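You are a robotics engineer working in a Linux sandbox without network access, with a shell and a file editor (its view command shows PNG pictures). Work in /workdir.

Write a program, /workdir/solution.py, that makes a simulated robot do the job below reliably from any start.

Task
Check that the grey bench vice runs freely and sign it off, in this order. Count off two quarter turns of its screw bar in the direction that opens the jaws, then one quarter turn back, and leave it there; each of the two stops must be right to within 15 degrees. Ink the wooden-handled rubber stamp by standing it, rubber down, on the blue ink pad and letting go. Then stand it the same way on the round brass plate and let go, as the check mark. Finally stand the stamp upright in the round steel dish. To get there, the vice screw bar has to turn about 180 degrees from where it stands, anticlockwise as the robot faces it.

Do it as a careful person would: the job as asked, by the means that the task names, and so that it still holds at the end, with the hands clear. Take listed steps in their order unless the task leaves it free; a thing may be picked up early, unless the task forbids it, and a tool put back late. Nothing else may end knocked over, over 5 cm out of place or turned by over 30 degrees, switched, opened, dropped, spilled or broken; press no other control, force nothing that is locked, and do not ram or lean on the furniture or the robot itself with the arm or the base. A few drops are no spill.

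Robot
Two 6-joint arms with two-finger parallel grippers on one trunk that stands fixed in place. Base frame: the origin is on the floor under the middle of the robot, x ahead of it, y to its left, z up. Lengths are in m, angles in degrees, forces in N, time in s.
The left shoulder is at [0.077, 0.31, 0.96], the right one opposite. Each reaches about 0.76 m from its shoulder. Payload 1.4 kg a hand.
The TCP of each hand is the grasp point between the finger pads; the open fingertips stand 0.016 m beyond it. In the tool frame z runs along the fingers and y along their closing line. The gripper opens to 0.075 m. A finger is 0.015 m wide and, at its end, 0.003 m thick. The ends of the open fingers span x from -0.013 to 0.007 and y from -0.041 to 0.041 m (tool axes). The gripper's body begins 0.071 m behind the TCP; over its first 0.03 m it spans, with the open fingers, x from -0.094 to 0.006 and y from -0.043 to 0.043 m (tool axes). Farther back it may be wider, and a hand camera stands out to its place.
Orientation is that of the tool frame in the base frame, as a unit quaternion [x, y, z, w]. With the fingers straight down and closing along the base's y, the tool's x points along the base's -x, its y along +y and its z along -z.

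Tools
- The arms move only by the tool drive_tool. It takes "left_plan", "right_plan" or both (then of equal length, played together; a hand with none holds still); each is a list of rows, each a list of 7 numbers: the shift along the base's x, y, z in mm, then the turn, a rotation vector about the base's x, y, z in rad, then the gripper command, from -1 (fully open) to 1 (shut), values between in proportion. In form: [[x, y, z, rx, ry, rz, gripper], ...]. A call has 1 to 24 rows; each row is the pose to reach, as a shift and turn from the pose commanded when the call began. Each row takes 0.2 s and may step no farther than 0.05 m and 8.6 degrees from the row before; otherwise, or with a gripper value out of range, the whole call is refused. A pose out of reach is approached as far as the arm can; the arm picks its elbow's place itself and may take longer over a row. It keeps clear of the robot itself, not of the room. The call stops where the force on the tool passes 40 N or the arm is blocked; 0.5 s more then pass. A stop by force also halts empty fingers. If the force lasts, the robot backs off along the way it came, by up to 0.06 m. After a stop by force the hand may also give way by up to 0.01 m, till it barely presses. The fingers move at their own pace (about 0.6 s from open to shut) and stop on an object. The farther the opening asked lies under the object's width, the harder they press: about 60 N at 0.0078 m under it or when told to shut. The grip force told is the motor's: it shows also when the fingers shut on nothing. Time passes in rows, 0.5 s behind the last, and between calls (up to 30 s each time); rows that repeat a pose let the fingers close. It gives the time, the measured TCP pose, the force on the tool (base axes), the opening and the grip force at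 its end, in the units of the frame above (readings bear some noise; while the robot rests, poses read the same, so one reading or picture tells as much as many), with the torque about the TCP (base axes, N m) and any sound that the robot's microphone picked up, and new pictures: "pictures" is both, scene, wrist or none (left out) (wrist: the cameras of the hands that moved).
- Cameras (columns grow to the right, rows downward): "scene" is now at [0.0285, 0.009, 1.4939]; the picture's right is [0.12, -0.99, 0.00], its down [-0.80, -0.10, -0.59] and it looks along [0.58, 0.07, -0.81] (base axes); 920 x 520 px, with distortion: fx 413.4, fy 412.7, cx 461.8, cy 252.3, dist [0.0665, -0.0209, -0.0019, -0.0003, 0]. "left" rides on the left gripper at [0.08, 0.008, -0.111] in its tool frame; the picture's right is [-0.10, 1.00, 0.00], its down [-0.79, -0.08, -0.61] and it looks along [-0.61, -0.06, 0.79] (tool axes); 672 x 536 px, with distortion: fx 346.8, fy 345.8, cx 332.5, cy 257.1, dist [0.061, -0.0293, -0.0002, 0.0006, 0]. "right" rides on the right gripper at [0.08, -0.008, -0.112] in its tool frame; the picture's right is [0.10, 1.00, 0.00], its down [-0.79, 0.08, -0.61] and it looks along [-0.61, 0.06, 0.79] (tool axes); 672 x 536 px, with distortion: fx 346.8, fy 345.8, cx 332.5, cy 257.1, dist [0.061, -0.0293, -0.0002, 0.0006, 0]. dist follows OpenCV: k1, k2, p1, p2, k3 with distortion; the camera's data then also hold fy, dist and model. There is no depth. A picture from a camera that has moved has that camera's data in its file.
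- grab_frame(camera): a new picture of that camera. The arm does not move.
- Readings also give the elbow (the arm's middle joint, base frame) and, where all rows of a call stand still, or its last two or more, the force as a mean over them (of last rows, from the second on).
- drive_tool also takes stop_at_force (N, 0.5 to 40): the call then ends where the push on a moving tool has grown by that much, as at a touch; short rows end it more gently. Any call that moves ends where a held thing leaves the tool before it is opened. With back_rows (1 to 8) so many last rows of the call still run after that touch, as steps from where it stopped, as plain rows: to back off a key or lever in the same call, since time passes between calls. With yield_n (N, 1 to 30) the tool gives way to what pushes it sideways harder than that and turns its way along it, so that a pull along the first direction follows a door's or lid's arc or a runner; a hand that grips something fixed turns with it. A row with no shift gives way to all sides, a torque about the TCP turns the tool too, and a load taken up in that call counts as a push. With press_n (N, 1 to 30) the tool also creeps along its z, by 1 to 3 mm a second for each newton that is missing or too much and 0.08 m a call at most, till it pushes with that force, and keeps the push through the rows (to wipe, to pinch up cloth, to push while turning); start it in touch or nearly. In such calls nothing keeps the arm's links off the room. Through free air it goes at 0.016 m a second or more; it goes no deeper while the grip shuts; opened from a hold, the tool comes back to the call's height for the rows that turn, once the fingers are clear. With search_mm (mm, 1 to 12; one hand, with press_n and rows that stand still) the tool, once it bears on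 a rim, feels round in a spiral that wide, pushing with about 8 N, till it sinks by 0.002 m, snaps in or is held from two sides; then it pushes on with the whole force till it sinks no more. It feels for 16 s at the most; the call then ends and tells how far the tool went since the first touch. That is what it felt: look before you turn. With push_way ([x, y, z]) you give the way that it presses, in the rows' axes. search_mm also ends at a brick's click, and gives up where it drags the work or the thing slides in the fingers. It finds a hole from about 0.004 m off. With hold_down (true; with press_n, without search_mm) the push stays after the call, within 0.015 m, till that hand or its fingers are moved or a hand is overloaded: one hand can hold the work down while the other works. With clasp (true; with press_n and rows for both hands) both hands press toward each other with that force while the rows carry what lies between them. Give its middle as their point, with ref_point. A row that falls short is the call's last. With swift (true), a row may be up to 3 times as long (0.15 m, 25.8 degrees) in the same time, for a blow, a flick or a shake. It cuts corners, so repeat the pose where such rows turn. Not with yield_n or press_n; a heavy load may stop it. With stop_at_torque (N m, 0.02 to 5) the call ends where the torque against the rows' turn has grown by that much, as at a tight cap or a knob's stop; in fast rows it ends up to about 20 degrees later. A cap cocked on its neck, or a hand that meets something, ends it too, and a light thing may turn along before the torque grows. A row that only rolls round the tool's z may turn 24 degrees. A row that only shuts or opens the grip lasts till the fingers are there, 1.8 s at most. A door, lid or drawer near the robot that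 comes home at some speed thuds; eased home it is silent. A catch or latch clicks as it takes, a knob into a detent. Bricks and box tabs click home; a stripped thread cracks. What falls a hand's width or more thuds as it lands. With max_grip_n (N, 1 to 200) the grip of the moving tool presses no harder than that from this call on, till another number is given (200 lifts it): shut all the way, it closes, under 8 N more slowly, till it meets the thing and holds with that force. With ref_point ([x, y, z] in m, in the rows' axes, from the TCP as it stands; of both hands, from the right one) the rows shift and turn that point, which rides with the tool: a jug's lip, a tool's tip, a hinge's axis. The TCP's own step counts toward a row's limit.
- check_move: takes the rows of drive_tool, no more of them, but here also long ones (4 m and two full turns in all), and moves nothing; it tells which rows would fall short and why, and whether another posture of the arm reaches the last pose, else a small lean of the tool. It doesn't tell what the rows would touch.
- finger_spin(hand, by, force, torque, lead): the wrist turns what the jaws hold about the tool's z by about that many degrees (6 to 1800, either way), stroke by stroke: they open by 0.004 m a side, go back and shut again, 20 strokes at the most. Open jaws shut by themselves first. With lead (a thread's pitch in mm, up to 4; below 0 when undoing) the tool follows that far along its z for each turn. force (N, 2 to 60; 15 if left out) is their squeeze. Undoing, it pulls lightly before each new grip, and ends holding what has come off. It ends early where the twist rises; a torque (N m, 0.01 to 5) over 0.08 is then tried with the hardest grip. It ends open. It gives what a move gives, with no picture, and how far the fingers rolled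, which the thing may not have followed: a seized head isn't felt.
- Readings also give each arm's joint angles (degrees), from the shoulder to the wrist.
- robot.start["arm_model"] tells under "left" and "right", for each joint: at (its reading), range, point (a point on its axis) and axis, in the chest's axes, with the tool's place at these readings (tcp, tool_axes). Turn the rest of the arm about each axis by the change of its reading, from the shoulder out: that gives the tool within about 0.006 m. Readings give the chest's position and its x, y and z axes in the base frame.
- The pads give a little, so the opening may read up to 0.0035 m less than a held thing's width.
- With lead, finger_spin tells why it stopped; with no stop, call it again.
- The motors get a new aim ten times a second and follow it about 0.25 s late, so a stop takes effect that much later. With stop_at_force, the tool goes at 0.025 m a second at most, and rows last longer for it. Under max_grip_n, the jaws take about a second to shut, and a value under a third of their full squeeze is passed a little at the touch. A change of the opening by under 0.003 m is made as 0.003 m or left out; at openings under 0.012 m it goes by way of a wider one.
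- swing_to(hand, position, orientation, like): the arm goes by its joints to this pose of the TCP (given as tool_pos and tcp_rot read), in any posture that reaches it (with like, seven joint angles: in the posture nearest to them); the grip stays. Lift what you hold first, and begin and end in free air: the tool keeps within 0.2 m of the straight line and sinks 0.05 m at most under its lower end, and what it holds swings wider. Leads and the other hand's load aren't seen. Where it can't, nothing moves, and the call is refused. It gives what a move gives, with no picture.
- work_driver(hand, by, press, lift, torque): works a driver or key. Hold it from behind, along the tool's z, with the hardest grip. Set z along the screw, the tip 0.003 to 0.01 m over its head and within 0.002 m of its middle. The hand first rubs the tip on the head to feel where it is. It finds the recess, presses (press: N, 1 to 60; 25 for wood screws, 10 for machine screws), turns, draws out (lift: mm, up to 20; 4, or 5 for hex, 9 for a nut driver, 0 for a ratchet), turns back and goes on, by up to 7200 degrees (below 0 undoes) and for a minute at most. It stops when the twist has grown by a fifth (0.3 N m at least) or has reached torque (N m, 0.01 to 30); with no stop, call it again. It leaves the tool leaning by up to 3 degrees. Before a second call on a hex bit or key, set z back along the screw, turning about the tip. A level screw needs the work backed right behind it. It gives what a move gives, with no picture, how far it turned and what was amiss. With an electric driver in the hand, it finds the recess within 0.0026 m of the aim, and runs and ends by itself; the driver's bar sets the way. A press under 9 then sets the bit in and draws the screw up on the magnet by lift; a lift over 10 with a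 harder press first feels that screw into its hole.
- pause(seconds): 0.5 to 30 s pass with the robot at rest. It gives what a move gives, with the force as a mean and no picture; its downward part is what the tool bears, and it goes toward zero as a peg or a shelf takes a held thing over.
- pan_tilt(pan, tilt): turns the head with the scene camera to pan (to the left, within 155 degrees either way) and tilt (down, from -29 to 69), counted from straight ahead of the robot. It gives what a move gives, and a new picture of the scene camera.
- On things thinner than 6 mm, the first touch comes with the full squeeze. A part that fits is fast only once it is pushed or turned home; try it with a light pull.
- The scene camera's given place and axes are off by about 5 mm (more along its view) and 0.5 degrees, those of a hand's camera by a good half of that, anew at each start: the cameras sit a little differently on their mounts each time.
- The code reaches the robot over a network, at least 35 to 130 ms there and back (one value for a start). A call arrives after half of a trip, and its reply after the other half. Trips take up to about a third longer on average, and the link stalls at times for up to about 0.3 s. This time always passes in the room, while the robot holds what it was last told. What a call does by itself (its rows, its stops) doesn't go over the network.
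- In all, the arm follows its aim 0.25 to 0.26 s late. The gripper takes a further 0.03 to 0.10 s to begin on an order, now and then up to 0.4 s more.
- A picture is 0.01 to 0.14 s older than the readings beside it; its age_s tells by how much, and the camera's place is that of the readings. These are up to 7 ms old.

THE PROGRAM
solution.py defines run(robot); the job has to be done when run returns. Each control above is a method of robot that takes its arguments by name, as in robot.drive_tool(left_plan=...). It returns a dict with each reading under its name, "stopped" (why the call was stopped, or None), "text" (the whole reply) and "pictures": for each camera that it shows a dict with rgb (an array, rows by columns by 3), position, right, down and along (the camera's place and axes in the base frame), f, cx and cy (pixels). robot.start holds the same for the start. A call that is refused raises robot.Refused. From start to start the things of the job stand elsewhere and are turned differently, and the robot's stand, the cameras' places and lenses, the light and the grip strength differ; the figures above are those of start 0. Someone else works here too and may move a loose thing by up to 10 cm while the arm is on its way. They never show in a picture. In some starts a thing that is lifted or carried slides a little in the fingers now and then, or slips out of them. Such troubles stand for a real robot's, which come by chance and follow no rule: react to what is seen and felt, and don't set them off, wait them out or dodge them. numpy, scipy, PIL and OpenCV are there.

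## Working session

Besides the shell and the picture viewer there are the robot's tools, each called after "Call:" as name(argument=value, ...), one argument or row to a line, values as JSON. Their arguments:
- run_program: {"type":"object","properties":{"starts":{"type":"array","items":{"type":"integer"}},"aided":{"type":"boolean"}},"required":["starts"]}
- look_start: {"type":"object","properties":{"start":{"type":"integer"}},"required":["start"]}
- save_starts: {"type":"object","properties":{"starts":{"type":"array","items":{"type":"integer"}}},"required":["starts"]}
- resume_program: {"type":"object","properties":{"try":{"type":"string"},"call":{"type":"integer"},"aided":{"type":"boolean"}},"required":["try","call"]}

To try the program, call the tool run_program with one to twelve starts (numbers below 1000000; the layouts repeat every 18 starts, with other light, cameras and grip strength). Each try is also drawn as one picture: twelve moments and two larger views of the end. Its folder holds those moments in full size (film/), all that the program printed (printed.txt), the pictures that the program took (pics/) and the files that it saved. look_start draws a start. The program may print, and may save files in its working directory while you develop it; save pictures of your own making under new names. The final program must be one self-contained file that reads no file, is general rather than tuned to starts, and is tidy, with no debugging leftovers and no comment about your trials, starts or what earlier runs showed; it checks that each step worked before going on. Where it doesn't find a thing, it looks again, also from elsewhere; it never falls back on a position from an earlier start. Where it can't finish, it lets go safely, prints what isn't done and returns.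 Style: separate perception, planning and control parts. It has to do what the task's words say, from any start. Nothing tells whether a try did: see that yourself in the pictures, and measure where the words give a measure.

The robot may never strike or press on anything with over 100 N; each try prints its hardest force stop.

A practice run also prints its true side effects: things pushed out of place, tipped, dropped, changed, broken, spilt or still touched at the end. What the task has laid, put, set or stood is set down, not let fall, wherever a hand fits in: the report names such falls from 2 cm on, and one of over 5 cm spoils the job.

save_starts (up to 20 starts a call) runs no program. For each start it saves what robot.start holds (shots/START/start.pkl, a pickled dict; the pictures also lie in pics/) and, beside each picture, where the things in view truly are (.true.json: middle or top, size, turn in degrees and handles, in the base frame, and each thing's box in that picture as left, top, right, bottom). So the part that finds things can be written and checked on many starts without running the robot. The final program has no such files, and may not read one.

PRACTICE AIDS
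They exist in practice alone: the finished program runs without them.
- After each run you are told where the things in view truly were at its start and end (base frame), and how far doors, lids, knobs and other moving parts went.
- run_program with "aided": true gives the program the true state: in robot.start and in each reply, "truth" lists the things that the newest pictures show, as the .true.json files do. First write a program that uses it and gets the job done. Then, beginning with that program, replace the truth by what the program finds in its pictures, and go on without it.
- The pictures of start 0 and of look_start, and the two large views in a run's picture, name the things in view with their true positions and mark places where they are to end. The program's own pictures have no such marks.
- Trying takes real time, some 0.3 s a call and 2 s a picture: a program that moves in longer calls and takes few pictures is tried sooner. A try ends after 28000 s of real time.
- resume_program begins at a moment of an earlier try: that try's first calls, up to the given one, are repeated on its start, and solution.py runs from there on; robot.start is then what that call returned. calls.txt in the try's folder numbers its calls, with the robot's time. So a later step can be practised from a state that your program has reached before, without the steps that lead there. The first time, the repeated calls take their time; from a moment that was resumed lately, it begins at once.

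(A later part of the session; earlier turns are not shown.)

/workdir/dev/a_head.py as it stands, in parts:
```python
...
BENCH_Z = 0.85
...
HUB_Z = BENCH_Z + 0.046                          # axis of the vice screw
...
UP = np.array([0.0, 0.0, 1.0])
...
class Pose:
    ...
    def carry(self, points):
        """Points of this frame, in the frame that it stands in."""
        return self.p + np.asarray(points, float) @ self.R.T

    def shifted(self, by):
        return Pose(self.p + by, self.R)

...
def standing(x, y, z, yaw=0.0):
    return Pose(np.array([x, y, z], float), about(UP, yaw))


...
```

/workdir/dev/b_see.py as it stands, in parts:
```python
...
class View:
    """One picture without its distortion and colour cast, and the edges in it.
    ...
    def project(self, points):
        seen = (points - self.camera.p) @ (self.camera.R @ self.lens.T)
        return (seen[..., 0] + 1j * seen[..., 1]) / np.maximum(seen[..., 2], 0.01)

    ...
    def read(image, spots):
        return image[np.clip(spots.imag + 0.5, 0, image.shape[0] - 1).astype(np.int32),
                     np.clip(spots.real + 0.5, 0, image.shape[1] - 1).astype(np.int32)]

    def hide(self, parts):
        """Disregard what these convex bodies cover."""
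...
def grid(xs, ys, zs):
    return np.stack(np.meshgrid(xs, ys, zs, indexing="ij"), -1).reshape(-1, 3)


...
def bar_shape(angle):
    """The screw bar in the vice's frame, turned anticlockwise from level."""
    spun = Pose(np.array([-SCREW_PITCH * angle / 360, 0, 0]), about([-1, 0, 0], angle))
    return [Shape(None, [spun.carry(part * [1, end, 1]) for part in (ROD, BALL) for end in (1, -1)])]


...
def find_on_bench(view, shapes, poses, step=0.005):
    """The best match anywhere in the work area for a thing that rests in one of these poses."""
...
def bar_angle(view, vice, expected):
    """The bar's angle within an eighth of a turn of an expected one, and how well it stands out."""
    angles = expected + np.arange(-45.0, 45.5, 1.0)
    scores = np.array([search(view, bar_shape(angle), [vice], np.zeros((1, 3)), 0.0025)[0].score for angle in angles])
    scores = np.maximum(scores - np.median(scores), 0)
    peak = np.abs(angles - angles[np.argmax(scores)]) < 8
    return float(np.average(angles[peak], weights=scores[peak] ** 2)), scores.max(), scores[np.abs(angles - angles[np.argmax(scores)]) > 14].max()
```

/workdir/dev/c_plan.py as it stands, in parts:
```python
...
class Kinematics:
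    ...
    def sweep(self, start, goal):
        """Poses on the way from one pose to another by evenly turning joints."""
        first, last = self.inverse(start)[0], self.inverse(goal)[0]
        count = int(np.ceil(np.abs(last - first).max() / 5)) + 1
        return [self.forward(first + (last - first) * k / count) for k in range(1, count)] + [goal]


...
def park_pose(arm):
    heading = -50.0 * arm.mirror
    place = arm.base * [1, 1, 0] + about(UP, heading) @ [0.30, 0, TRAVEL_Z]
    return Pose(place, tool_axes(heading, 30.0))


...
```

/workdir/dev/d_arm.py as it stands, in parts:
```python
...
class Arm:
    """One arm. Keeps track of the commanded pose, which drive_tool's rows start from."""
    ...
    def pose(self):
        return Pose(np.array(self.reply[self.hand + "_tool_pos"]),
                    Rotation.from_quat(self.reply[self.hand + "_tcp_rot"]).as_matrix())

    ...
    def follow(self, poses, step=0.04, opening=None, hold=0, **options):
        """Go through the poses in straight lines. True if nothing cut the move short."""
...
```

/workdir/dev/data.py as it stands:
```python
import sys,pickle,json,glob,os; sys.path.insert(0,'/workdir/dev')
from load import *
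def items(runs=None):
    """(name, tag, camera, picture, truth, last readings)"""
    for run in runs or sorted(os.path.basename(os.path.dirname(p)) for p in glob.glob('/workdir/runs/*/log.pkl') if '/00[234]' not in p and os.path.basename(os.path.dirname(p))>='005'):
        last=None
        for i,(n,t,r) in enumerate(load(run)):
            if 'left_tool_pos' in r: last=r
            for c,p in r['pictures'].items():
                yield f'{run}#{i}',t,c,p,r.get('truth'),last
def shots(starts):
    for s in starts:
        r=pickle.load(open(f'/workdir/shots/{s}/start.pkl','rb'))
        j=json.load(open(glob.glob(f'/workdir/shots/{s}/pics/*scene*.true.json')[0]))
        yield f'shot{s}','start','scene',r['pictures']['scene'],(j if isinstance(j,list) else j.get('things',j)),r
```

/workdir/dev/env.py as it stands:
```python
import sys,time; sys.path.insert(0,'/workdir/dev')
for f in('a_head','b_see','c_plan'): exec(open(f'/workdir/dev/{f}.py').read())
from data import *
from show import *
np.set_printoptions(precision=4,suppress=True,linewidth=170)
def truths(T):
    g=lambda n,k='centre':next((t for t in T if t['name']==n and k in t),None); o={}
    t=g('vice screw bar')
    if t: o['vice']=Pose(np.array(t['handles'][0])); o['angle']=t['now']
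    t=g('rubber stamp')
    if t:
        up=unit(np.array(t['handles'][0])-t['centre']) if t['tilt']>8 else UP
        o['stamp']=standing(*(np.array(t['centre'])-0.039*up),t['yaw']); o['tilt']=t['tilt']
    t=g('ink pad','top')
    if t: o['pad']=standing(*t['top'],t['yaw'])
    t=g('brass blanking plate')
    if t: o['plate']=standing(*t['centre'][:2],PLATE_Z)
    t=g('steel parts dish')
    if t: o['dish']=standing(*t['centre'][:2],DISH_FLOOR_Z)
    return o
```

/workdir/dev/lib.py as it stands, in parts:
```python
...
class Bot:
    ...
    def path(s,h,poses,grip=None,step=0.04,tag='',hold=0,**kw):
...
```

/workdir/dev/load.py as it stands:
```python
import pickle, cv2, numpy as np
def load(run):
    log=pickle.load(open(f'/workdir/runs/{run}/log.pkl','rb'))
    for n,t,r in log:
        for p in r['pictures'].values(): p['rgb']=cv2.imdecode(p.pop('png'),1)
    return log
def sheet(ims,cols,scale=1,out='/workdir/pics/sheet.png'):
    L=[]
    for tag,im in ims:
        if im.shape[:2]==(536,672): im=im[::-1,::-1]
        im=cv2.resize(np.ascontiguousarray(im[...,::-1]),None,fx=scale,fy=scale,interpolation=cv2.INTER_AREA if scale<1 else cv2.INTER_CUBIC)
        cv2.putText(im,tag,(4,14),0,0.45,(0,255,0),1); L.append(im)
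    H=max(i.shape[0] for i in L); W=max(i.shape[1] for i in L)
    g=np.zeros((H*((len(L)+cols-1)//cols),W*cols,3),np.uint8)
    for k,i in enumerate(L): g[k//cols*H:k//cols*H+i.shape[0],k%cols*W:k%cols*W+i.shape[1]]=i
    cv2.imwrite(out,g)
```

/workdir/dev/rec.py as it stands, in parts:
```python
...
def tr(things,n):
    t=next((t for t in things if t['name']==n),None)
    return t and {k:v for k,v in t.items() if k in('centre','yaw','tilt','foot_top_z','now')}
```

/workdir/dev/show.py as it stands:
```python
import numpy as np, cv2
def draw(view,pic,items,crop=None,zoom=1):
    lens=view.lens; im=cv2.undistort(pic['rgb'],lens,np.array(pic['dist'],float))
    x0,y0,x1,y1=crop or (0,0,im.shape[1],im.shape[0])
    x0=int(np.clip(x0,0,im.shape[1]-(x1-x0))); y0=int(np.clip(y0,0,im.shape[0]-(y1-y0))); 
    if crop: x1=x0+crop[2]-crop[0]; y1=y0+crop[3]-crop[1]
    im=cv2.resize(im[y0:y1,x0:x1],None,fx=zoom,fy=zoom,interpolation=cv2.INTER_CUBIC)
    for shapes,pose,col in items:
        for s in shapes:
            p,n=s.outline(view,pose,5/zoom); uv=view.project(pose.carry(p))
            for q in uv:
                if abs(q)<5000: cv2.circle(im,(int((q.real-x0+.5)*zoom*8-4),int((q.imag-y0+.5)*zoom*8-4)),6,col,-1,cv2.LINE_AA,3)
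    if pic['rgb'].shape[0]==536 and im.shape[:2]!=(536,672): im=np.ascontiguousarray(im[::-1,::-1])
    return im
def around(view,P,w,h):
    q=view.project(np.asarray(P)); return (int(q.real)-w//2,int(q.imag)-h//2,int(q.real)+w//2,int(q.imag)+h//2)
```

View /workdir/runs/006_start2/film.png

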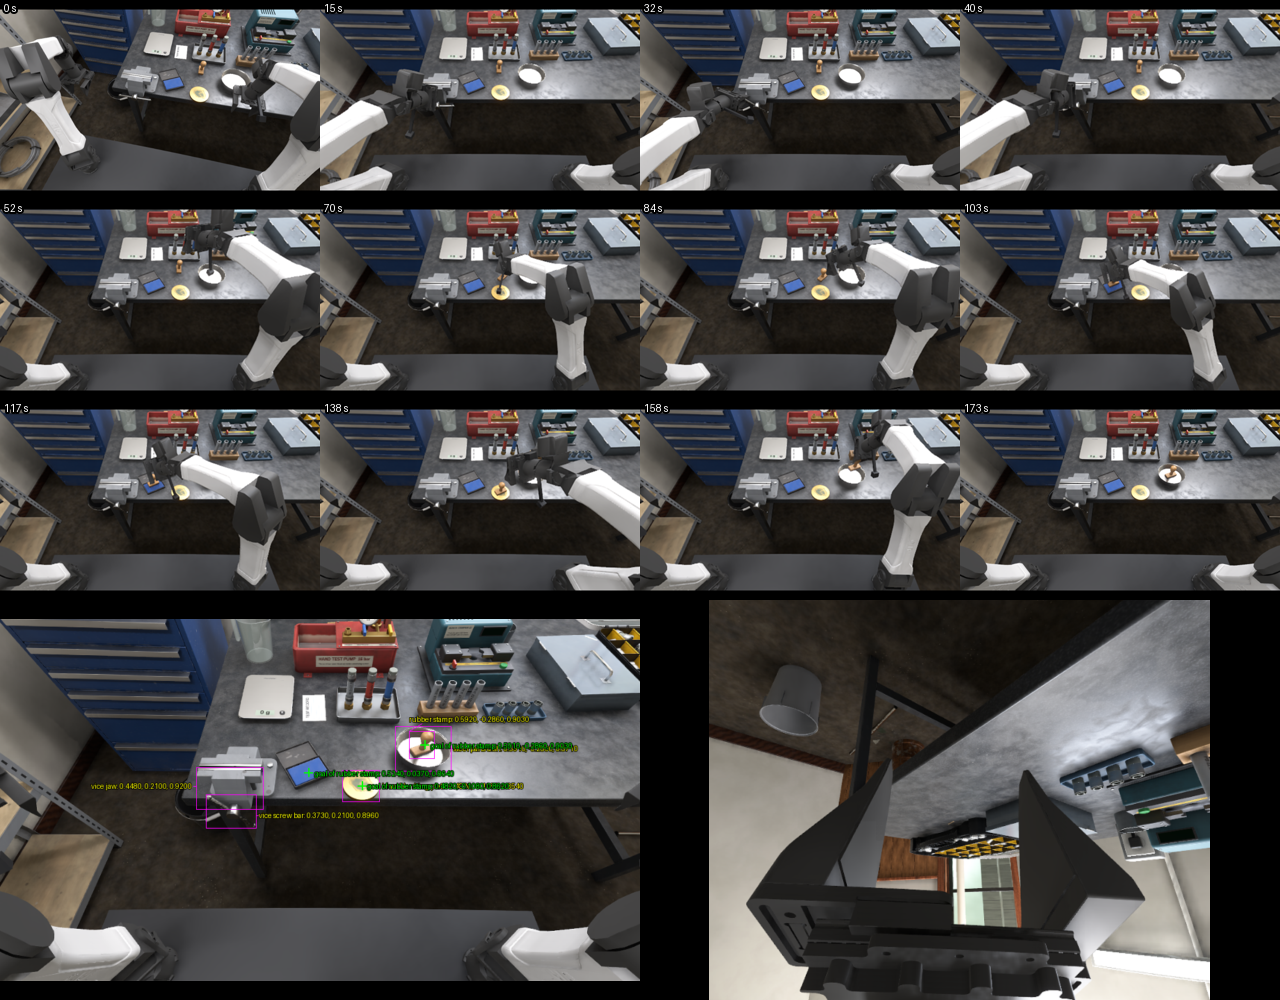

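```bash
cd /workdir && python3 -c "
import sys; sys.path.insert(0,'dev')
from load import *
L=load('006_start2')
print(L[0][2].keys())
for n,t,r in L[1:3]: print(n,t,r.keys()); print(r['text'])
for n,t,r in L:
    if r.get('stopped'): print(r['text']); break
for n,t,r in L:
    if n=='grab_frame': print(r.keys(), r['text'], {k:v for k,v in r['pictures'][list(r['pictures'])[0]].items() if k!='rgb'}); break
for t in L[0][2]['truth']: print(t)
"; cat dev/t16.py dev/t17.py | head -70
```

```text
dict_keys(['stopped', 'text', 'time_s', 'left_tool_pos', 'left_tcp_rot', 'left_contact_force', 'left_moment', 'left_finger_gap', 'left_grip_force', 'left_joint angles', 'left_elbow', 'right_tool_pos', 'right_tcp_rot', 'right_contact_force', 'right_moment', 'right_finger_gap', 'right_grip_force', 'right_joint angles', 'right_elbow', 'chest position', 'chest axes', 'head pan, tilt', 'truth', 'pictures', 'arm_model'])
drive_tool  dict_keys(['stopped', 'text', 'time_s', 'left_tool_pos', 'left_tcp_rot', 'left_contact_force', 'left_moment', 'left_finger_gap', 'left_grip_force', 'left_joint angles', 'left_elbow', 'right_tool_pos', 'right_tcp_rot', 'right_contact_force', 'right_moment', 'right_finger_gap', 'right_grip_force', 'right_joint angles', 'right_elbow', "left joints allow a turn about the tool's z of", 'chest position', 'chest axes', 'head pan, tilt', 'truth', 'pictures'])
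time_s: 1.3
left_tool_pos: [0.3496, 0.5006, 0.9808]
left_tcp_rot: [-0.001, 1.0, -0.005, -0.004]
left_contact_force: [0.1, 0.0, -2.5]
left_moment: [0.03, -0.03, 0.06]
left_finger_gap: 0.0751
left_grip_force: 0.1
left_joint angles: [-31.1, 27.4, 0.0, 70.4, 83.0, 89.7, -31.0]
left_elbow: [0.1811, 0.3729, 1.1939]
right_tool_pos: [0.3978, -0.3005, 0.8846]
right_tcp_rot: [-0.004, 1.0, -0.003, 0.001]
right_contact_force: [-0.1, -0.1, 0.8]
right_moment: [0.01, 0.02, 0.01]
right_finger_gap: 0.0751
right_grip_force: 0.0
right_joint angles: [0.1, 26.8, 0.0, 93.2, 59.9, 90.3, -0.4]
right_elbow: [0.1991, -0.3002, 1.1959]
left joints allow a turn about the tool's z of: [80.0, -150.0]
chest position: [0.0, 0.0001, 0.96]
chest axes: [[1.0, 0.0, 0.0], [0.0, 1.0, 0.0], [0.0, 0.0, 1.0]]
head pan, tilt: [10.9, 57.0]
drive_tool  dict_keys(['stopped', 'text', 'time_s', 'left_tool_pos', 'left_tcp_rot', 'left_contact_force', 'left_moment', 'left_finger_gap', 'left_grip_force', 'left_joint angles', 'left_elbow', 'right_tool_pos', 'right_tcp_rot', 'right_contact_force', 'right_moment', 'right_finger_gap', 'right_grip_force', 'right_joint angles', 'right_elbow', "left joints allow a turn about the tool's z of", 'chest position', 'chest axes', 'head pan, tilt', 'truth', 'pictures'])
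time_s: 3.6
left_tool_pos: [0.2531, 0.5293, 1.0595]
left_tcp_rot: [-0.404, 0.878, 0.106, 0.233]
left_contact_force: [4.0, 2.9, 4.5]
left_moment: [-0.11, 0.07, 0.01]
left_finger_gap: 0.0751
left_grip_force: 0.1
left_joint angles: [-50.1, -9.5, 0.0, 97.2, 62.5, 89.6, -0.5]
left_elbow: [0.045, 0.2819, 1.2202]
right_tool_pos: [0.3978, -0.3004, 0.8846]
right_tcp_rot: [-0.004, 1.0, -0.003, 0.001]
right_contact_force: [-0.6, -0.2, 0.9]
right_moment: [0.02, 0.05, 0.01]
right_finger_gap: 0.0751
right_grip_force: 0.0
right_joint angles: [0.1, 26.8, 0.0, 93.2, 59.9, 90.3, -0.4]
right_elbow: [0.1991, -0.3002, 1.1959]
left joints allow a turn about the tool's z of: [120.0, -120.0]
chest position: [0.0, 0.0001, 0.96]
chest axes: [[1.0, 0.0, 0.0], [0.0, 1.0, 0.0], [0.0, 0.0, 1.0]]
head pan, tilt: [10.9, 57.0]
time_s: 28.4
left_tool_pos: [0.3779, 0.1961, 0.9734]
left_tcp_rot: [0.007, 0.906, -0.026, 0.423]
left_contact_force: [-0.1, -1.2, 1.2]
left_moment: [-0.03, -0.04, -0.01]
left_finger_gap: 0.0105
left_grip_force: 20.4
left_joint angles: [23.3, -18.8, 0.0, 133.4, 16.8, 104.7, 15.7]
left_elbow: [0.0, 0.326, 1.21]
right_tool_pos: [0.2525, -0.5293, 1.0596]
right_tcp_rot: [0.407, 0.877, -0.107, 0.23]
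right_contact_force: [0.0, 0.2, -0.4]
right_moment: [0.02, -0.02, 0.02]
right_finger_gap: 0.0751
right_grip_force: 0.0
right_joint angles: [-50.1, -9.3, 0.0, 96.9, 62.9, 89.9, -0.3]
right_elbow: [0.0459, -0.2831, 1.221]
left joints allow a turn about the tool's z of: [140.0, -100.0]
chest position: [-0.0001, 0.0001, 0.96]
chest axes: [[1.0, 0.0, 0.0001], [0.0, 1.0, 0.0], [-0.0001, 0.0, 1.0]]
head pan, tilt: [0.1, 56.0]
stopped in row 18 (left hand): the held thing left the tool; the commanded pose is now the measured one
dict_keys(['stopped', 'text', 'taken', 'truth', 'pictures']) taken {'position': array([0.2048, 0.238 , 0.9944]), 'right': array([0.2101, 0.9756, 0.0643]), 'down': array([ 0.1141, -0.0898,  0.9894]), 'along': array([ 0.971 , -0.2006, -0.1302]), 'f': 346.8, 'cx': 332.5, 'cy': 257.1, 'fy': 345.8, 'dist': array([ 0.061 , -0.0293, -0.0002,  0.0006,  0.    ]), 'model': 'radial', 'age_s': 0.085}
{'name': 'vice screw bar', 'centre': [0.375, 0.21, 0.896], 'handles': [[0.373, 0.21, 0.896]], 'moves': 'turns', 'axis': [-1.0, 0.0, 0.0], 'pivot': [0.391, 0.21, 0.896], 'now': -0.0, 'shut_open': [0.0, 200.0]}
{'name': 'rubber stamp', 'centre': [0.654, -0.11, 0.889], 'size': [0.062, 0.032, 0.078], 'yaw': 178.0, 'tilt': 0, 'foot_top_z': [0.85, 0.928], 'handles': [[0.654, -0.11, 0.911]]}
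{'name': 'ink pad', 'top': [0.524, 0.037, 0.864], 'size': [0.096, 0.058], 'yaw': -63.0}
{'name': 'brass blanking plate', 'centre': [0.482, -0.108, 0.854], 'size': [0.1, 0.1, 0.009], 'yaw': 167.0, 'tilt': 0, 'foot_top_z': [0.85, 0.859]}
{'name': 'steel parts dish', 'centre': [0.591, -0.286, 0.871], 'size': [0.15, 0.146, 0.042], 'yaw': 77.0, 'tilt': 0, 'foot_top_z': [0.85, 0.892]}
{'name': 'vice jaw', 'centre': [0.45, 0.21, 0.92], 'moves': 'slides', 'axis': [-1.0, 0.0, 0.0], 'now': -0.0, 'shut_open': [0.0, 0.08]}
{'name': 'pipe stub', 'centre': [0.765, -0.34, 0.913], 'size': [0.022, 0.022, 0.11], 'yaw': -90.0, 'tilt': 0, 'foot_top_z': [0.858, 0.968]}
{'name': 'ink pad', 'centre': [0.556, 0.054, 0.858], 'size': [0.11, 0.144, 0.016], 'yaw': -63.0, 'tilt': 0, 'foot_top_z': [0.85, 0.866]}
{'name': 'pipe stub', 'centre': [0.765, -0.38, 0.913], 'size': [0.022, 0.022, 0.11], 'yaw': -105.0, 'tilt': 0, 'foot_top_z': [0.858, 0.968]}
{'name': 'pipe stand', 'centre': [0.765, -0.4, 0.867], 'size': [0.17, 0.056, 0.035], 'yaw': -90.0, 'tilt': 0, 'foot_top_z': [0.85, 0.885]}
{'name': 'pipe stub', 'centre': [0.765, -0.42, 0.913], 'size': [0.022, 0.022, 0.11], 'yaw': -120.0, 'tilt': 0, 'foot_top_z': [0.858, 0.968]}
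{'name': 'pipe stub', 'centre': [0.765, -0.46, 0.913], 'size': [0.022, 0.022, 0.11], 'yaw': -135.0, 'tilt': 0, 'foot_top_z': [0.858, 0.968]}
{'name': 'blue test piece', 'centre': [0.8, -0.21, 0.921], 'size': [0.031, 0.027, 0.134], 'yaw': -50.0, 'tilt': 0, 'foot_top_z': [0.854, 0.988]}
{'name': 'steel tray', 'centre': [0.8, -0.15, 0.862], 'size': [0.2, 0.15, 0.025], 'yaw': -92.0, 'tilt': 0, 'foot_top_z': [0.85, 0.875]}
{'name': 'red test piece', 'centre': [0.8, -0.15, 0.921], 'size': [0.031, 0.027, 0.134], 'yaw': -70.0, 'tilt': 0, 'foot_top_z': [0.854, 0.988]}
{'name': 'stop end', 'centre': [0.763, -0.553, 0.873], 'size': [0.026, 0.026, 0.038], 'yaw': -90.0, 'tilt': 0, 'foot_top_z': [0.854, 0.891]}
exec(open('dev/env.py').read())
import itertools
E={}; ims=[]
Q=dict(vice=(VICE,[standing(0,0,HUB_Z,y) for y in(-8,0,8)],.008),pad=(PAD,[standing(0,0,PAD_Z,y) for y in range(0,180,12)],.005),plate=(PLATE,[standing(0,0,PLATE_Z)],.005),dish=(DISH,[standing(0,0,DISH_FLOOR_Z)],.005))
k=0
for name,tag,c,p,T,last in items():
    if c!='scene' or tag!='survey': continue
    k+=1
    if k%2!=int(sys.argv[1]): continue
    v=View(p); tr=truths(T); Q['stamp']=(STAMP[:1],[standing(0,0,tr['stamp'].p[2],y) for y in range(0,180,15)],.004); out=name; it=[]
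    for n,(S,P,st) in Q.items():
        t0=time.time(); m=find_on_bench(v,S,P,st); dt=time.time()-t0; it.append((S,m.pose,(0,255,0)))
        e=(m.pose.p-tr[n].p)*1000; dy=wrap(m.pose.yaw-tr[n].yaw,180)*(n in('vice','pad','stamp'))
        v2=View(p); v2.hide([tr[n].carry(box([-.04,.04],[-.04,.04],[0,.08]) if n=='stamp' else box([-.02,.2],[-.1,.1],[-.05,.08]) if n=='vice' else box([-.08,.08],[-.08,.08],[-.01,.03]))]); f=find_on_bench(v2,S,P,st)
        E.setdefault(n,[]).append([e[0],e[1],dy,m.score,f.score,dt])
        if np.hypot(*e[:2])>18 or abs(dy)>8: print(name,n,e.round(),round(dy),round(m.score,2))
    if len(ims)<4: ims.append((name,draw(v,p,it,(200,90,800,350),1.5)))
for k,e in E.items(): print(f'{k:6s}',np.mean(e,0).round(2),np.std(e,0).round(2),np.max(e,0).round(2),np.min(e,0).round(2))
sheet(ims,2,1)
exec(open('dev/env.py').read())
E={}; ims=[]; cur=None
for name,tag,c,p,T,last in items():
    if c!='scene' or not tag.startswith(('survey','bar')): continue
    v=View(p); tr=truths(T); run=name.split('#')[0]
    if run!=cur:
        cur=run; k=0; m=find_on_bench(v,VICE+bar_shape(0),[standing(0,0,HUB_Z,y) for y in(-8,0,8)],.008); V=m.pose; print(run,round(m.score,2),(1000*(V.p-tr['vice'].p)).round(),round(V.yaw,1))
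    k+=1
    if k>6: continue
    t0=time.time(); a,s,sc=bar_angle(v,V,round(tr['angle']/45)*45); sc=np.array(sc); an=round(tr['angle']/45)*45+np.arange(-90,90,1.5)
    print(f"   {tag:8s} true {tr['angle']:6.1f} err {a-tr['angle']:5.1f} score {s:.2f} other {sc[np.abs(wrap(an-a,180))>14].max():.2f} med {np.median(sc):.2f} t {time.time()-t0:.2f}")
    if k in(3,5): ims.append((name+tag,draw(v,p,[(bar_shape(a),V,(0,255,0))],around(v,V.p,130,100),3)))
sheet(ims,4,1)
```

```bash
cd /workdir && cat > dev/t20.py <<'EOF'
exec(open('dev/env.py').read())
seen=set(); 
for name,tag,c,p,T,last in list(items())+list(shots(range(18))):
    run=name.split('#')[0]
    if c!='scene' or not (tag=='survey' or name.startswith('shot')) or run in seen: continue
    seen.add(run); v=View(p); tr=truths(T); out=name
    for S in (VICE,VICE+bar_shape(0)):
        P=[standing(0,0,HUB_Z,y) for y in(-8,0,8)]
        m=find_on_bench(v,S,P,.008); v2=View(p); v2.hide([tr['vice'].carry(box([-.02,.2],[-.1,.1],[-.05,.08]))]); f=find_on_bench(v2,S,P,.008)
        a=[bar_angle(v,m.pose,e) for e in (0,90)]
        out+=f" | {((m.pose.p-tr['vice'].p)*1000)[:2].round()} {m.pose.yaw:.1f} {m.score:.2f} f {f.score:.2f} ang {a[0][0]:.1f} {a[0][1]:.2f} {a[1][1]:.2f}"
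    print(out)
EOF
python3 dev/t20.py
```

```text
005_start0#5 | [-1.  4.] -0.3 0.58 f 0.47 ang 1.0 0.37 0.20 | [-1.  4.] -0.1 0.65 f 0.40 ang 0.4 0.36 0.21
005_start5#5 | [-0. -3.] 0.1 0.60 f 0.49 ang 0.5 0.52 0.19 | [-0. -4.] 0.4 0.66 f 0.43 ang 0.5 0.52 0.19
006_start12#5 | [-1.  1.] -0.4 0.60 f 0.49 ang 1.1 0.34 0.20 | [-2.  1.] -0.0 0.66 f 0.45 ang 0.3 0.36 0.20
006_start17#5 | [-5.  3.] -0.3 0.58 f 0.45 ang 0.2 0.38 0.18 | [-5.  3.] -0.2 0.64 f 0.42 ang 0.0 0.37 0.18
006_start2#5 | [8. 3.] -0.7 0.61 f 0.42 ang 1.0 0.42 0.20 | [8. 2.] -0.2 0.67 f 0.45 ang 0.1 0.43 0.21
006_start4#5 | [ 3. 14.] -1.8 0.56 f 0.41 ang 4.2 0.40 0.18 | [ 2. 12.] -0.8 0.63 f 0.39 ang 1.0 0.45 0.20
006_start7#5 | [-5.  4.] -0.1 0.57 f 0.51 ang 0.6 0.42 0.13 | [-5.  4.] 0.1 0.63 f 0.44 ang 0.3 0.41 0.14
006_start8#5 | [ 1. -2.] -0.0 0.57 f 0.42 ang -0.7 0.40 0.16 | [ 1. -2.] 0.1 0.63 f 0.40 ang -0.7 0.40 0.15
shot0 | [-1.  3.] -0.0 0.58 f 0.46 ang 0.3 0.36 0.18 | [-1.  4.] -0.2 0.66 f 0.41 ang 0.9 0.36 0.14
shot1 | [6. 9.] -0.7 0.61 f 0.49 ang 2.7 0.36 0.21 | [5. 8.] -0.4 0.68 f 0.45 ang 2.4 0.38 0.19
shot2 | [8. 4.] -0.6 0.61 f 0.41 ang 0.6 0.39 0.19 | [7. 3.] -0.0 0.67 f 0.41 ang -0.5 0.40 0.19
shot3 | [11.  5.] -0.6 0.62 f 0.41 ang 2.2 0.35 0.21 | [11.  3.] 0.3 0.67 f 0.44 ang 2.4 0.38 0.22
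shot4 | [ 5. 15.] -1.9 0.57 f 0.38 ang 3.1 0.39 0.15 | [ 4. 13.] -0.7 0.63 f 0.42 ang 1.7 0.42 0.18
shot5 | [ 0. -3.] -0.2 0.61 f 0.52 ang 1.6 0.49 0.13 | [ 0. -4.] 0.3 0.68 f 0.43 ang 0.7 0.49 0.14
shot6 | [10. -1.] -0.9 0.61 f 0.50 ang 2.5 0.31 0.22 | [ 9. -2.] -0.6 0.66 f 0.47 ang 2.3 0.36 0.21
shot7 | [-3.  5.] -0.1 0.58 f 0.43 ang 0.4 0.33 0.20 | [-3.  4.] 0.1 0.64 f 0.41 ang 0.3 0.33 0.20
shot8 | [ 1. -2.] -0.1 0.57 f 0.44 ang 2.0 0.42 0.16 | [ 0. -3.] 0.2 0.64 f 0.42 ang 1.7 0.43 0.16
shot9 | [-6.  3.] -0.5 0.59 f 0.45 ang 0.6 0.39 0.16 | [-6.  2.] -0.3 0.65 f 0.38 ang 0.4 0.42 0.16
shot10 | [ 1. -4.] -0.2 0.57 f 0.48 ang -0.7 0.32 0.16 | [ 2. -3.] -0.5 0.63 f 0.43 ang 0.0 0.33 0.17
shot11 | [-7. -4.] 0.3 0.60 f 0.50 ang 1.3 0.35 0.19 | [-7. -4.] 0.7 0.65 f 0.48 ang -0.3 0.34 0.21
shot12 | [-3.  0.] -0.3 0.59 f 0.46 ang 2.9 0.34 0.16 | [-3. -2.] 0.5 0.66 f 0.44 ang 0.9 0.34 0.16
shot13 | [ 3. -7.] 0.6 0.60 f 0.52 ang 1.0 0.34 0.17 | [ 3. -7.] 0.6 0.65 f 0.45 ang 1.6 0.33 0.17
shot14 | [-3. -1.] 0.1 0.60 f 0.46 ang 0.3 0.37 0.19 | [-4. -1.] 0.2 0.66 f 0.45 ang -0.3 0.37 0.20
shot15 | [-3. -3.] 0.6 0.58 f 0.44 ang 0.3 0.40 0.20 | [-2. -3.] 0.4 0.65 f 0.41 ang 1.8 0.38 0.20
shot16 | [ 3. -0.] 0.7 0.61 f 0.42 ang 0.1 0.36 0.22 | [ 3. -1.] 0.8 0.66 f 0.45 ang -0.4 0.36 0.21
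shot17 | [-7.  3.] -0.4 0.59 f 0.45 ang 0.9 0.43 0.18 | [-7.  1.] 0.2 0.66 f 0.43 ang 0.3 0.42 0.19
```

```bash
cd /workdir && cat > dev/t21.py <<'EOF'
exec(open('dev/env.py').read())
seen=set(); ims=[]
for name,tag,c,p,T,last in items():
    run=name.split('#')[0]
    if c!='scene' or tag!='survey' or run in seen: continue
    seen.add(run); v=View(p); tr=truths(T)
    xs=np.arange(0.34,0.86,0.002); ys=np.arange(-0.62,0.42,0.002)
    P=grid(xs,ys,[BENCH_Z]); sp=v.project(P)
    g=np.hypot(*np.gradient(cv2.GaussianBlur(v.cues['light'].astype(np.float32),(0,0),1.0)))
    tint=np.abs(cv2.GaussianBlur(v.tint.real,(0,0),1.5)+1j*cv2.GaussianBlur(v.tint.imag,(0,0),1.5))
    im=v.read(cv2.undistort(p['rgb'],v.lens,np.array(p['dist'],float)),sp).reshape(len(xs),len(ys),3).copy()
    G=v.read(g,sp).reshape(len(xs),-1); Tn=v.read(tint,sp).reshape(len(xs),-1)
    im[G>0.08]=(255,255,0); im[G>0.13]=(255,0,0); im[Tn>0.2]=(0,255,0)
    ims.append((name,np.ascontiguousarray(im[::-1,::-1])))
sheet(ims,2,1.15)
EOF
python3 dev/t21.py
```

```text
(no output)
```

View /workdir/pics/sheet.png

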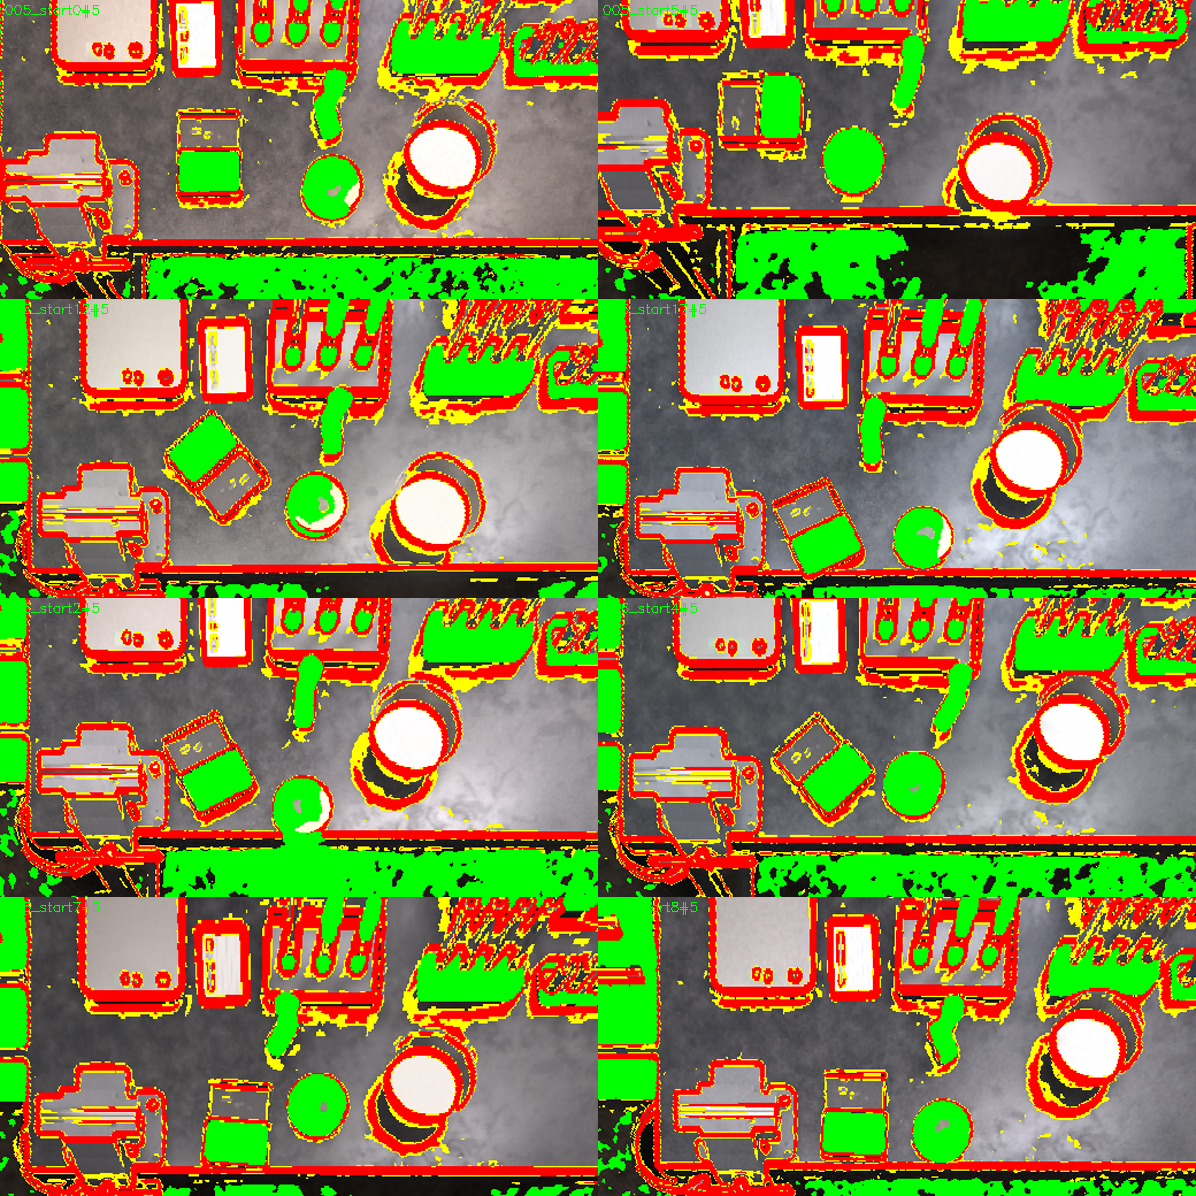

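```bash
cd /workdir && grep -rhi "reach\|NOTE\|STOP" runs/*/printed.txt | cut -c1-260 | sort | uniq -c | sort -rn | head -20; head -30 runs/006_start2/calls.txt | cut -c1-200; python3 - <<'EOF'
import pickle
r=pickle.load(open('/workdir/shots/0/start.pkl','rb'))
print(r['arm_model']['left']['range'])
EOF
grep -h "^hand\|^bar\|viceend" runs/00[56]*/printed.txt | cut -c1-110 | awk '{printf "%s | ", ($1=="hand")? sprintf("h %.0f r%.0f x%.0f g%.1f",$2,$3*1000,$4*1000,$5*1000) : $NF; if($1=="viceend") print ""}'
```

```text
      1 STOP vicepre stopped in row 18 (left hand): the held thing left the tool; the commanded pose is now the measured one
      1 STOP stopped in row 6 (left hand): the arm was blocked (hand on something outside); the commanded pose is now the measured one
      1 STOP stopped in row 4 (left hand): the force on the tool passed its limit at 40 N (the readings are from after the stop); the commanded pose is now the measured one
      1 STOP stopped in row 3 (left hand): the force on the tool passed its limit at 52 N (the readings are from after the stop); the commanded pose is now the measured one
      1 STOP bar183 stopped in row 3 (left hand): the force on the tool passed its limit at 44 N (the readings are from after the stop); the commanded pose is now the measured one
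      1 STOP bar165 stopped in row 2 (left hand): the force on the tool passed its limit at 46 N (the readings are from after the stop); the commanded pose is now the measured one
1 1.3 s drive_tool
2 3.6 s drive_tool
3 4.8 s drive_tool
4 7.8 s drive_tool
5 9.0 s pan_tilt
6 13.5 s drive_tool
7 14.7 s drive_tool
8 14.8 s grab_frame
9 17.9 s drive_tool
10 18.0 s grab_frame
11 19.2 s drive_tool
12 20.0 s drive_tool
13 23.4 s drive_tool
14 28.4 s drive_tool
15 32.0 s drive_tool
16 32.1 s grab_frame
17 33.1 s drive_tool
18 33.1 s grab_frame
19 34.4 s drive_tool
20 34.4 s grab_frame
21 37.5 s drive_tool
22 39.1 s drive_tool
23 40.4 s drive_tool
24 41.3 s drive_tool
25 41.4 s grab_frame
26 42.6 s drive_tool
27 46.5 s drive_tool
28 46.5 s grab_frame
29 52.3 s drive_tool
30 53.6 s drive_tool
[[-148.0, 173.0], [-88.0, 118.0], [0.0, 0.0], [2.0, 175.0], [-88.0, 88.0], [2.0, 178.0], [-118.0, 118.0]]
h 85 r70 x-0 g11.4 | h 161 r72 x3 g10.9 | 162.0} | h 179 r71 x3 g10.9 | 180.5} | h 137 r70 x3 g11.2 | 138.5} | h 87 r69 x6 g10.9 | 89.3} | 
h 87 r67 x-2 g12.5 | h 162 r68 x1 g12.2 | 158.6} | h 180 r69 x1 g12.2 | 175.9} | h 142 r67 x-0 g12.2 | 140.2} | h 93 r67 x2 g11.8 | 93.3} | 
h 86 r69 x-4 g12.3 | h 163 r71 x0 g11.8 | 160.9} | h 182 r72 x1 g11.8 | 178.8} | h 141 r69 x-0 g11.8 | 139.8} | h 91 r66 x2 g11.5 | 91.2} | 
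h 87 r68 x-5 g11.3 | h 162 r66 x-1 g10.9 | 163.3} | h 181 r66 x-0 g10.9 | 180.5} | h 139 r65 x-3 g11.3 | 142.4} | h 89 r68 x-5 g10.9 | 90.0} | 
h 80 r79 x5 g10.5 | h 124 r74 x5 g17.3 | 121.6} | h 119 r77 x3 g17.7 | 122.2} | h 119 r78 x3 g17.7 | 121.9} | h 116 r75 x9 g12.9 | 118.4} | 
h 87 r69 x1 g11.5 | h 162 r69 x0 g11.5 | 160.7} | h 181 r69 x1 g11.5 | 179.2} | h 142 r67 x1 g11.5 | 141.5} | h 91 r68 x3 g11.3 | 92.0} | 
h 89 r67 x1 g11.7 | h 163 r68 x2 g11.7 | 158.1} | h 180 r70 x2 g11.7 | 173.9} | h 140 r66 x1 g11.5 | 137.2} | h 93 r67 x2 g11.5 | 92.1} | 
h 81 r64 x-4 g10.2 | h 153 r64 x6 g10.2 | 156.3} | h 171 r64 x8 g10.2 | 173.4} | h 133 r63 x5 g10.5 | 137.6} | h 94 r76 x8 g10.9 | 101.8} | 
```

```bash
cd /workdir && cp solution.py dev/old_aided_solution.py && cat dev/a_head.py dev/b_see.py dev/c_plan.py dev/d_arm.py > solution.py && cat >> solution.py <<'EOF'

def run(robot):
    a = Arm(robot, "left")
    a.follow([a.aim.shifted(0.10 * UP)]); a.follow(a.model.sweep(a.aim, park_pose(a.model)))
    def show(r): print(r["left_tool_pos"], r["stopped"], [l for l in r["text"].split("\n") if not l.startswith(("left_", "right_", "chest", "head"))])
    print(a.pose.p)
    rows = [[0, 0, 45 * k, 0, 0, 0, -1] for k in range(1, 13)]
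    show(robot.drive_tool(left_plan=rows))
    show(robot.drive_tool(left_plan=[[0, 0, 0, 0, 0, 0, -1]]))
    show(robot.drive_tool(left_plan=[[0, 0, -45 * k, 0, 0, 0, -1] for k in (1, 2)]))
    rows = [[0, 0, 45 * k, 0, 0, 0, -1] for k in (1, 2, 3, 4, 5, 4, 3, 2, 1, 0, -1)]
    show(robot.drive_tool(left_plan=rows))
    show(robot.drive_tool(left_plan=[[0, 0, 0, 0, 0, 0, -1]]))
    show(robot.pause(seconds=0.5))
EOF
```

```text
(no output)
```

Call:
run_program(
  starts=[0],
  aided=true,
)

```text
start 0: the program ran to its end; ended at 10 s after 8 calls; force stops 0; side effects: none; picture: runs/007_start0/film.png
truly, at the start (base frame, m): vice screw bar middle [0.375, 0.26, 0.896], turned to 0.0 degrees (shut 0.0, open 200.0); rubber stamp middle [0.65, -0.152, 0.889], turned 17.0 degrees; ink pad top [0.553, 0.05, 0.864], turned -89.0 degrees; brass blanking plate middle [0.532, -0.162, 0.854], turned -84.0 degrees; steel parts dish middle [0.573, -0.347, 0.871], turned 150.0 degrees; vice jaw middle [0.45, 0.26, 0.92], slid to 0.0 (shut 0.0, open 0.08); pipe stub middle [0.765, -0.29, 0.913], turned -90.0 degrees; pipe stub middle [0.765, -0.33, 0.913], turned -105.0 degrees; pipe stand middle [0.765, -0.35, 0.867], turned -90.0 degrees; pipe stub middle [0.765, -0.37, 0.913], turned -120.0 degrees; pipe stub middle [0.765, -0.41, 0.913], turned -135.0 degrees; ink pad middle [0.589, 0.051, 0.858], turned -89.0 degrees; stop end middle [0.763, -0.503, 0.873], turned -90.0 degrees; blue test piece middle [0.8, -0.16, 0.921], turned -50.0 degrees; stop end middle [0.766, -0.541, 0.873], turned -50.0 degrees
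truly, at the end (base frame, m): vice screw bar middle [0.375, 0.26, 0.896], turned to 0.0 degrees (shut 0.0, open 200.0); rubber stamp middle [0.65, -0.152, 0.889], turned 17.0 degrees; ink pad top [0.553, 0.05, 0.864], turned -89.0 degrees; brass blanking plate middle [0.532, -0.162, 0.854], turned -84.0 degrees; steel parts dish middle [0.573, -0.347, 0.871], turned 150.0 degrees; pipe stub middle [0.765, -0.29, 0.913], turned -90.0 degrees; pipe stub middle [0.765, -0.33, 0.913], turned -105.0 degrees; pipe stand middle [0.765, -0.35, 0.867], turned -90.0 degrees; pipe stub middle [0.765, -0.37, 0.913], turned -120.0 degrees; pipe stub middle [0.765, -0.41, 0.913], turned -135.0 degrees; ink pad middle [0.589, 0.051, 0.858], turned -89.0 degrees; vice jaw middle [0.45, 0.26, 0.92], slid to 0.0 (shut 0.0, open 0.08); stop end middle [0.763, -0.503, 0.873], turned -90.0 degrees; blue test piece middle [0.8, -0.16, 0.921], turned -50.0 degrees; stop end middle [0.766, -0.541, 0.873], turned -50.0 degrees
truly, parts that move: vice screw bar turns from 0 (shut) to 200 (open) degrees: 0 at the start, 0 to 0 on the way, 0 at the end; vice jaw slides from 0 (shut) to 80 (open) mm: 0 at the start, 0 to 0 on the way, 0 at the end
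[0.2543 0.5295 1.0598]
[0.2553, 0.5303, 1.1615] None ['time_s: 4.8', 'left hand out of reach, approached as far as the arm can: row 3 (row 3: joint 4 at its end (1 is at the shoulder); short by 0.032 m and 0.0 degrees)', "left joints allow a turn about the tool's z of: [120.0, -120.0]"]
[0.2552, 0.5304, 1.1617] None ['time_s: 5.5', "left joints allow a turn about the tool's z of: [120.0, -120.0]"]
[0.254, 0.5338, 1.0714] None ['time_s: 6.5', "left joints allow a turn about the tool's z of: [120.0, -120.0]"]
[0.2525, 0.5352, 1.1627] None ['time_s: 7.7', 'left hand out of reach, approached as far as the arm can: row 3 (row 3: joint 4 at its end (1 is at the shoulder); short by 0.045 m and 0.0 degrees)', "left joints allow a turn about the tool's z of: [120.0, -120.0]"]
[0.2524, 0.5353, 1.1627] None ['time_s: 8.4', "left joints allow a turn about the tool's z of: [120.0, -120.0]"]
[0.2524, 0.5353, 1.1627] None ['time_s: 9.5']
```

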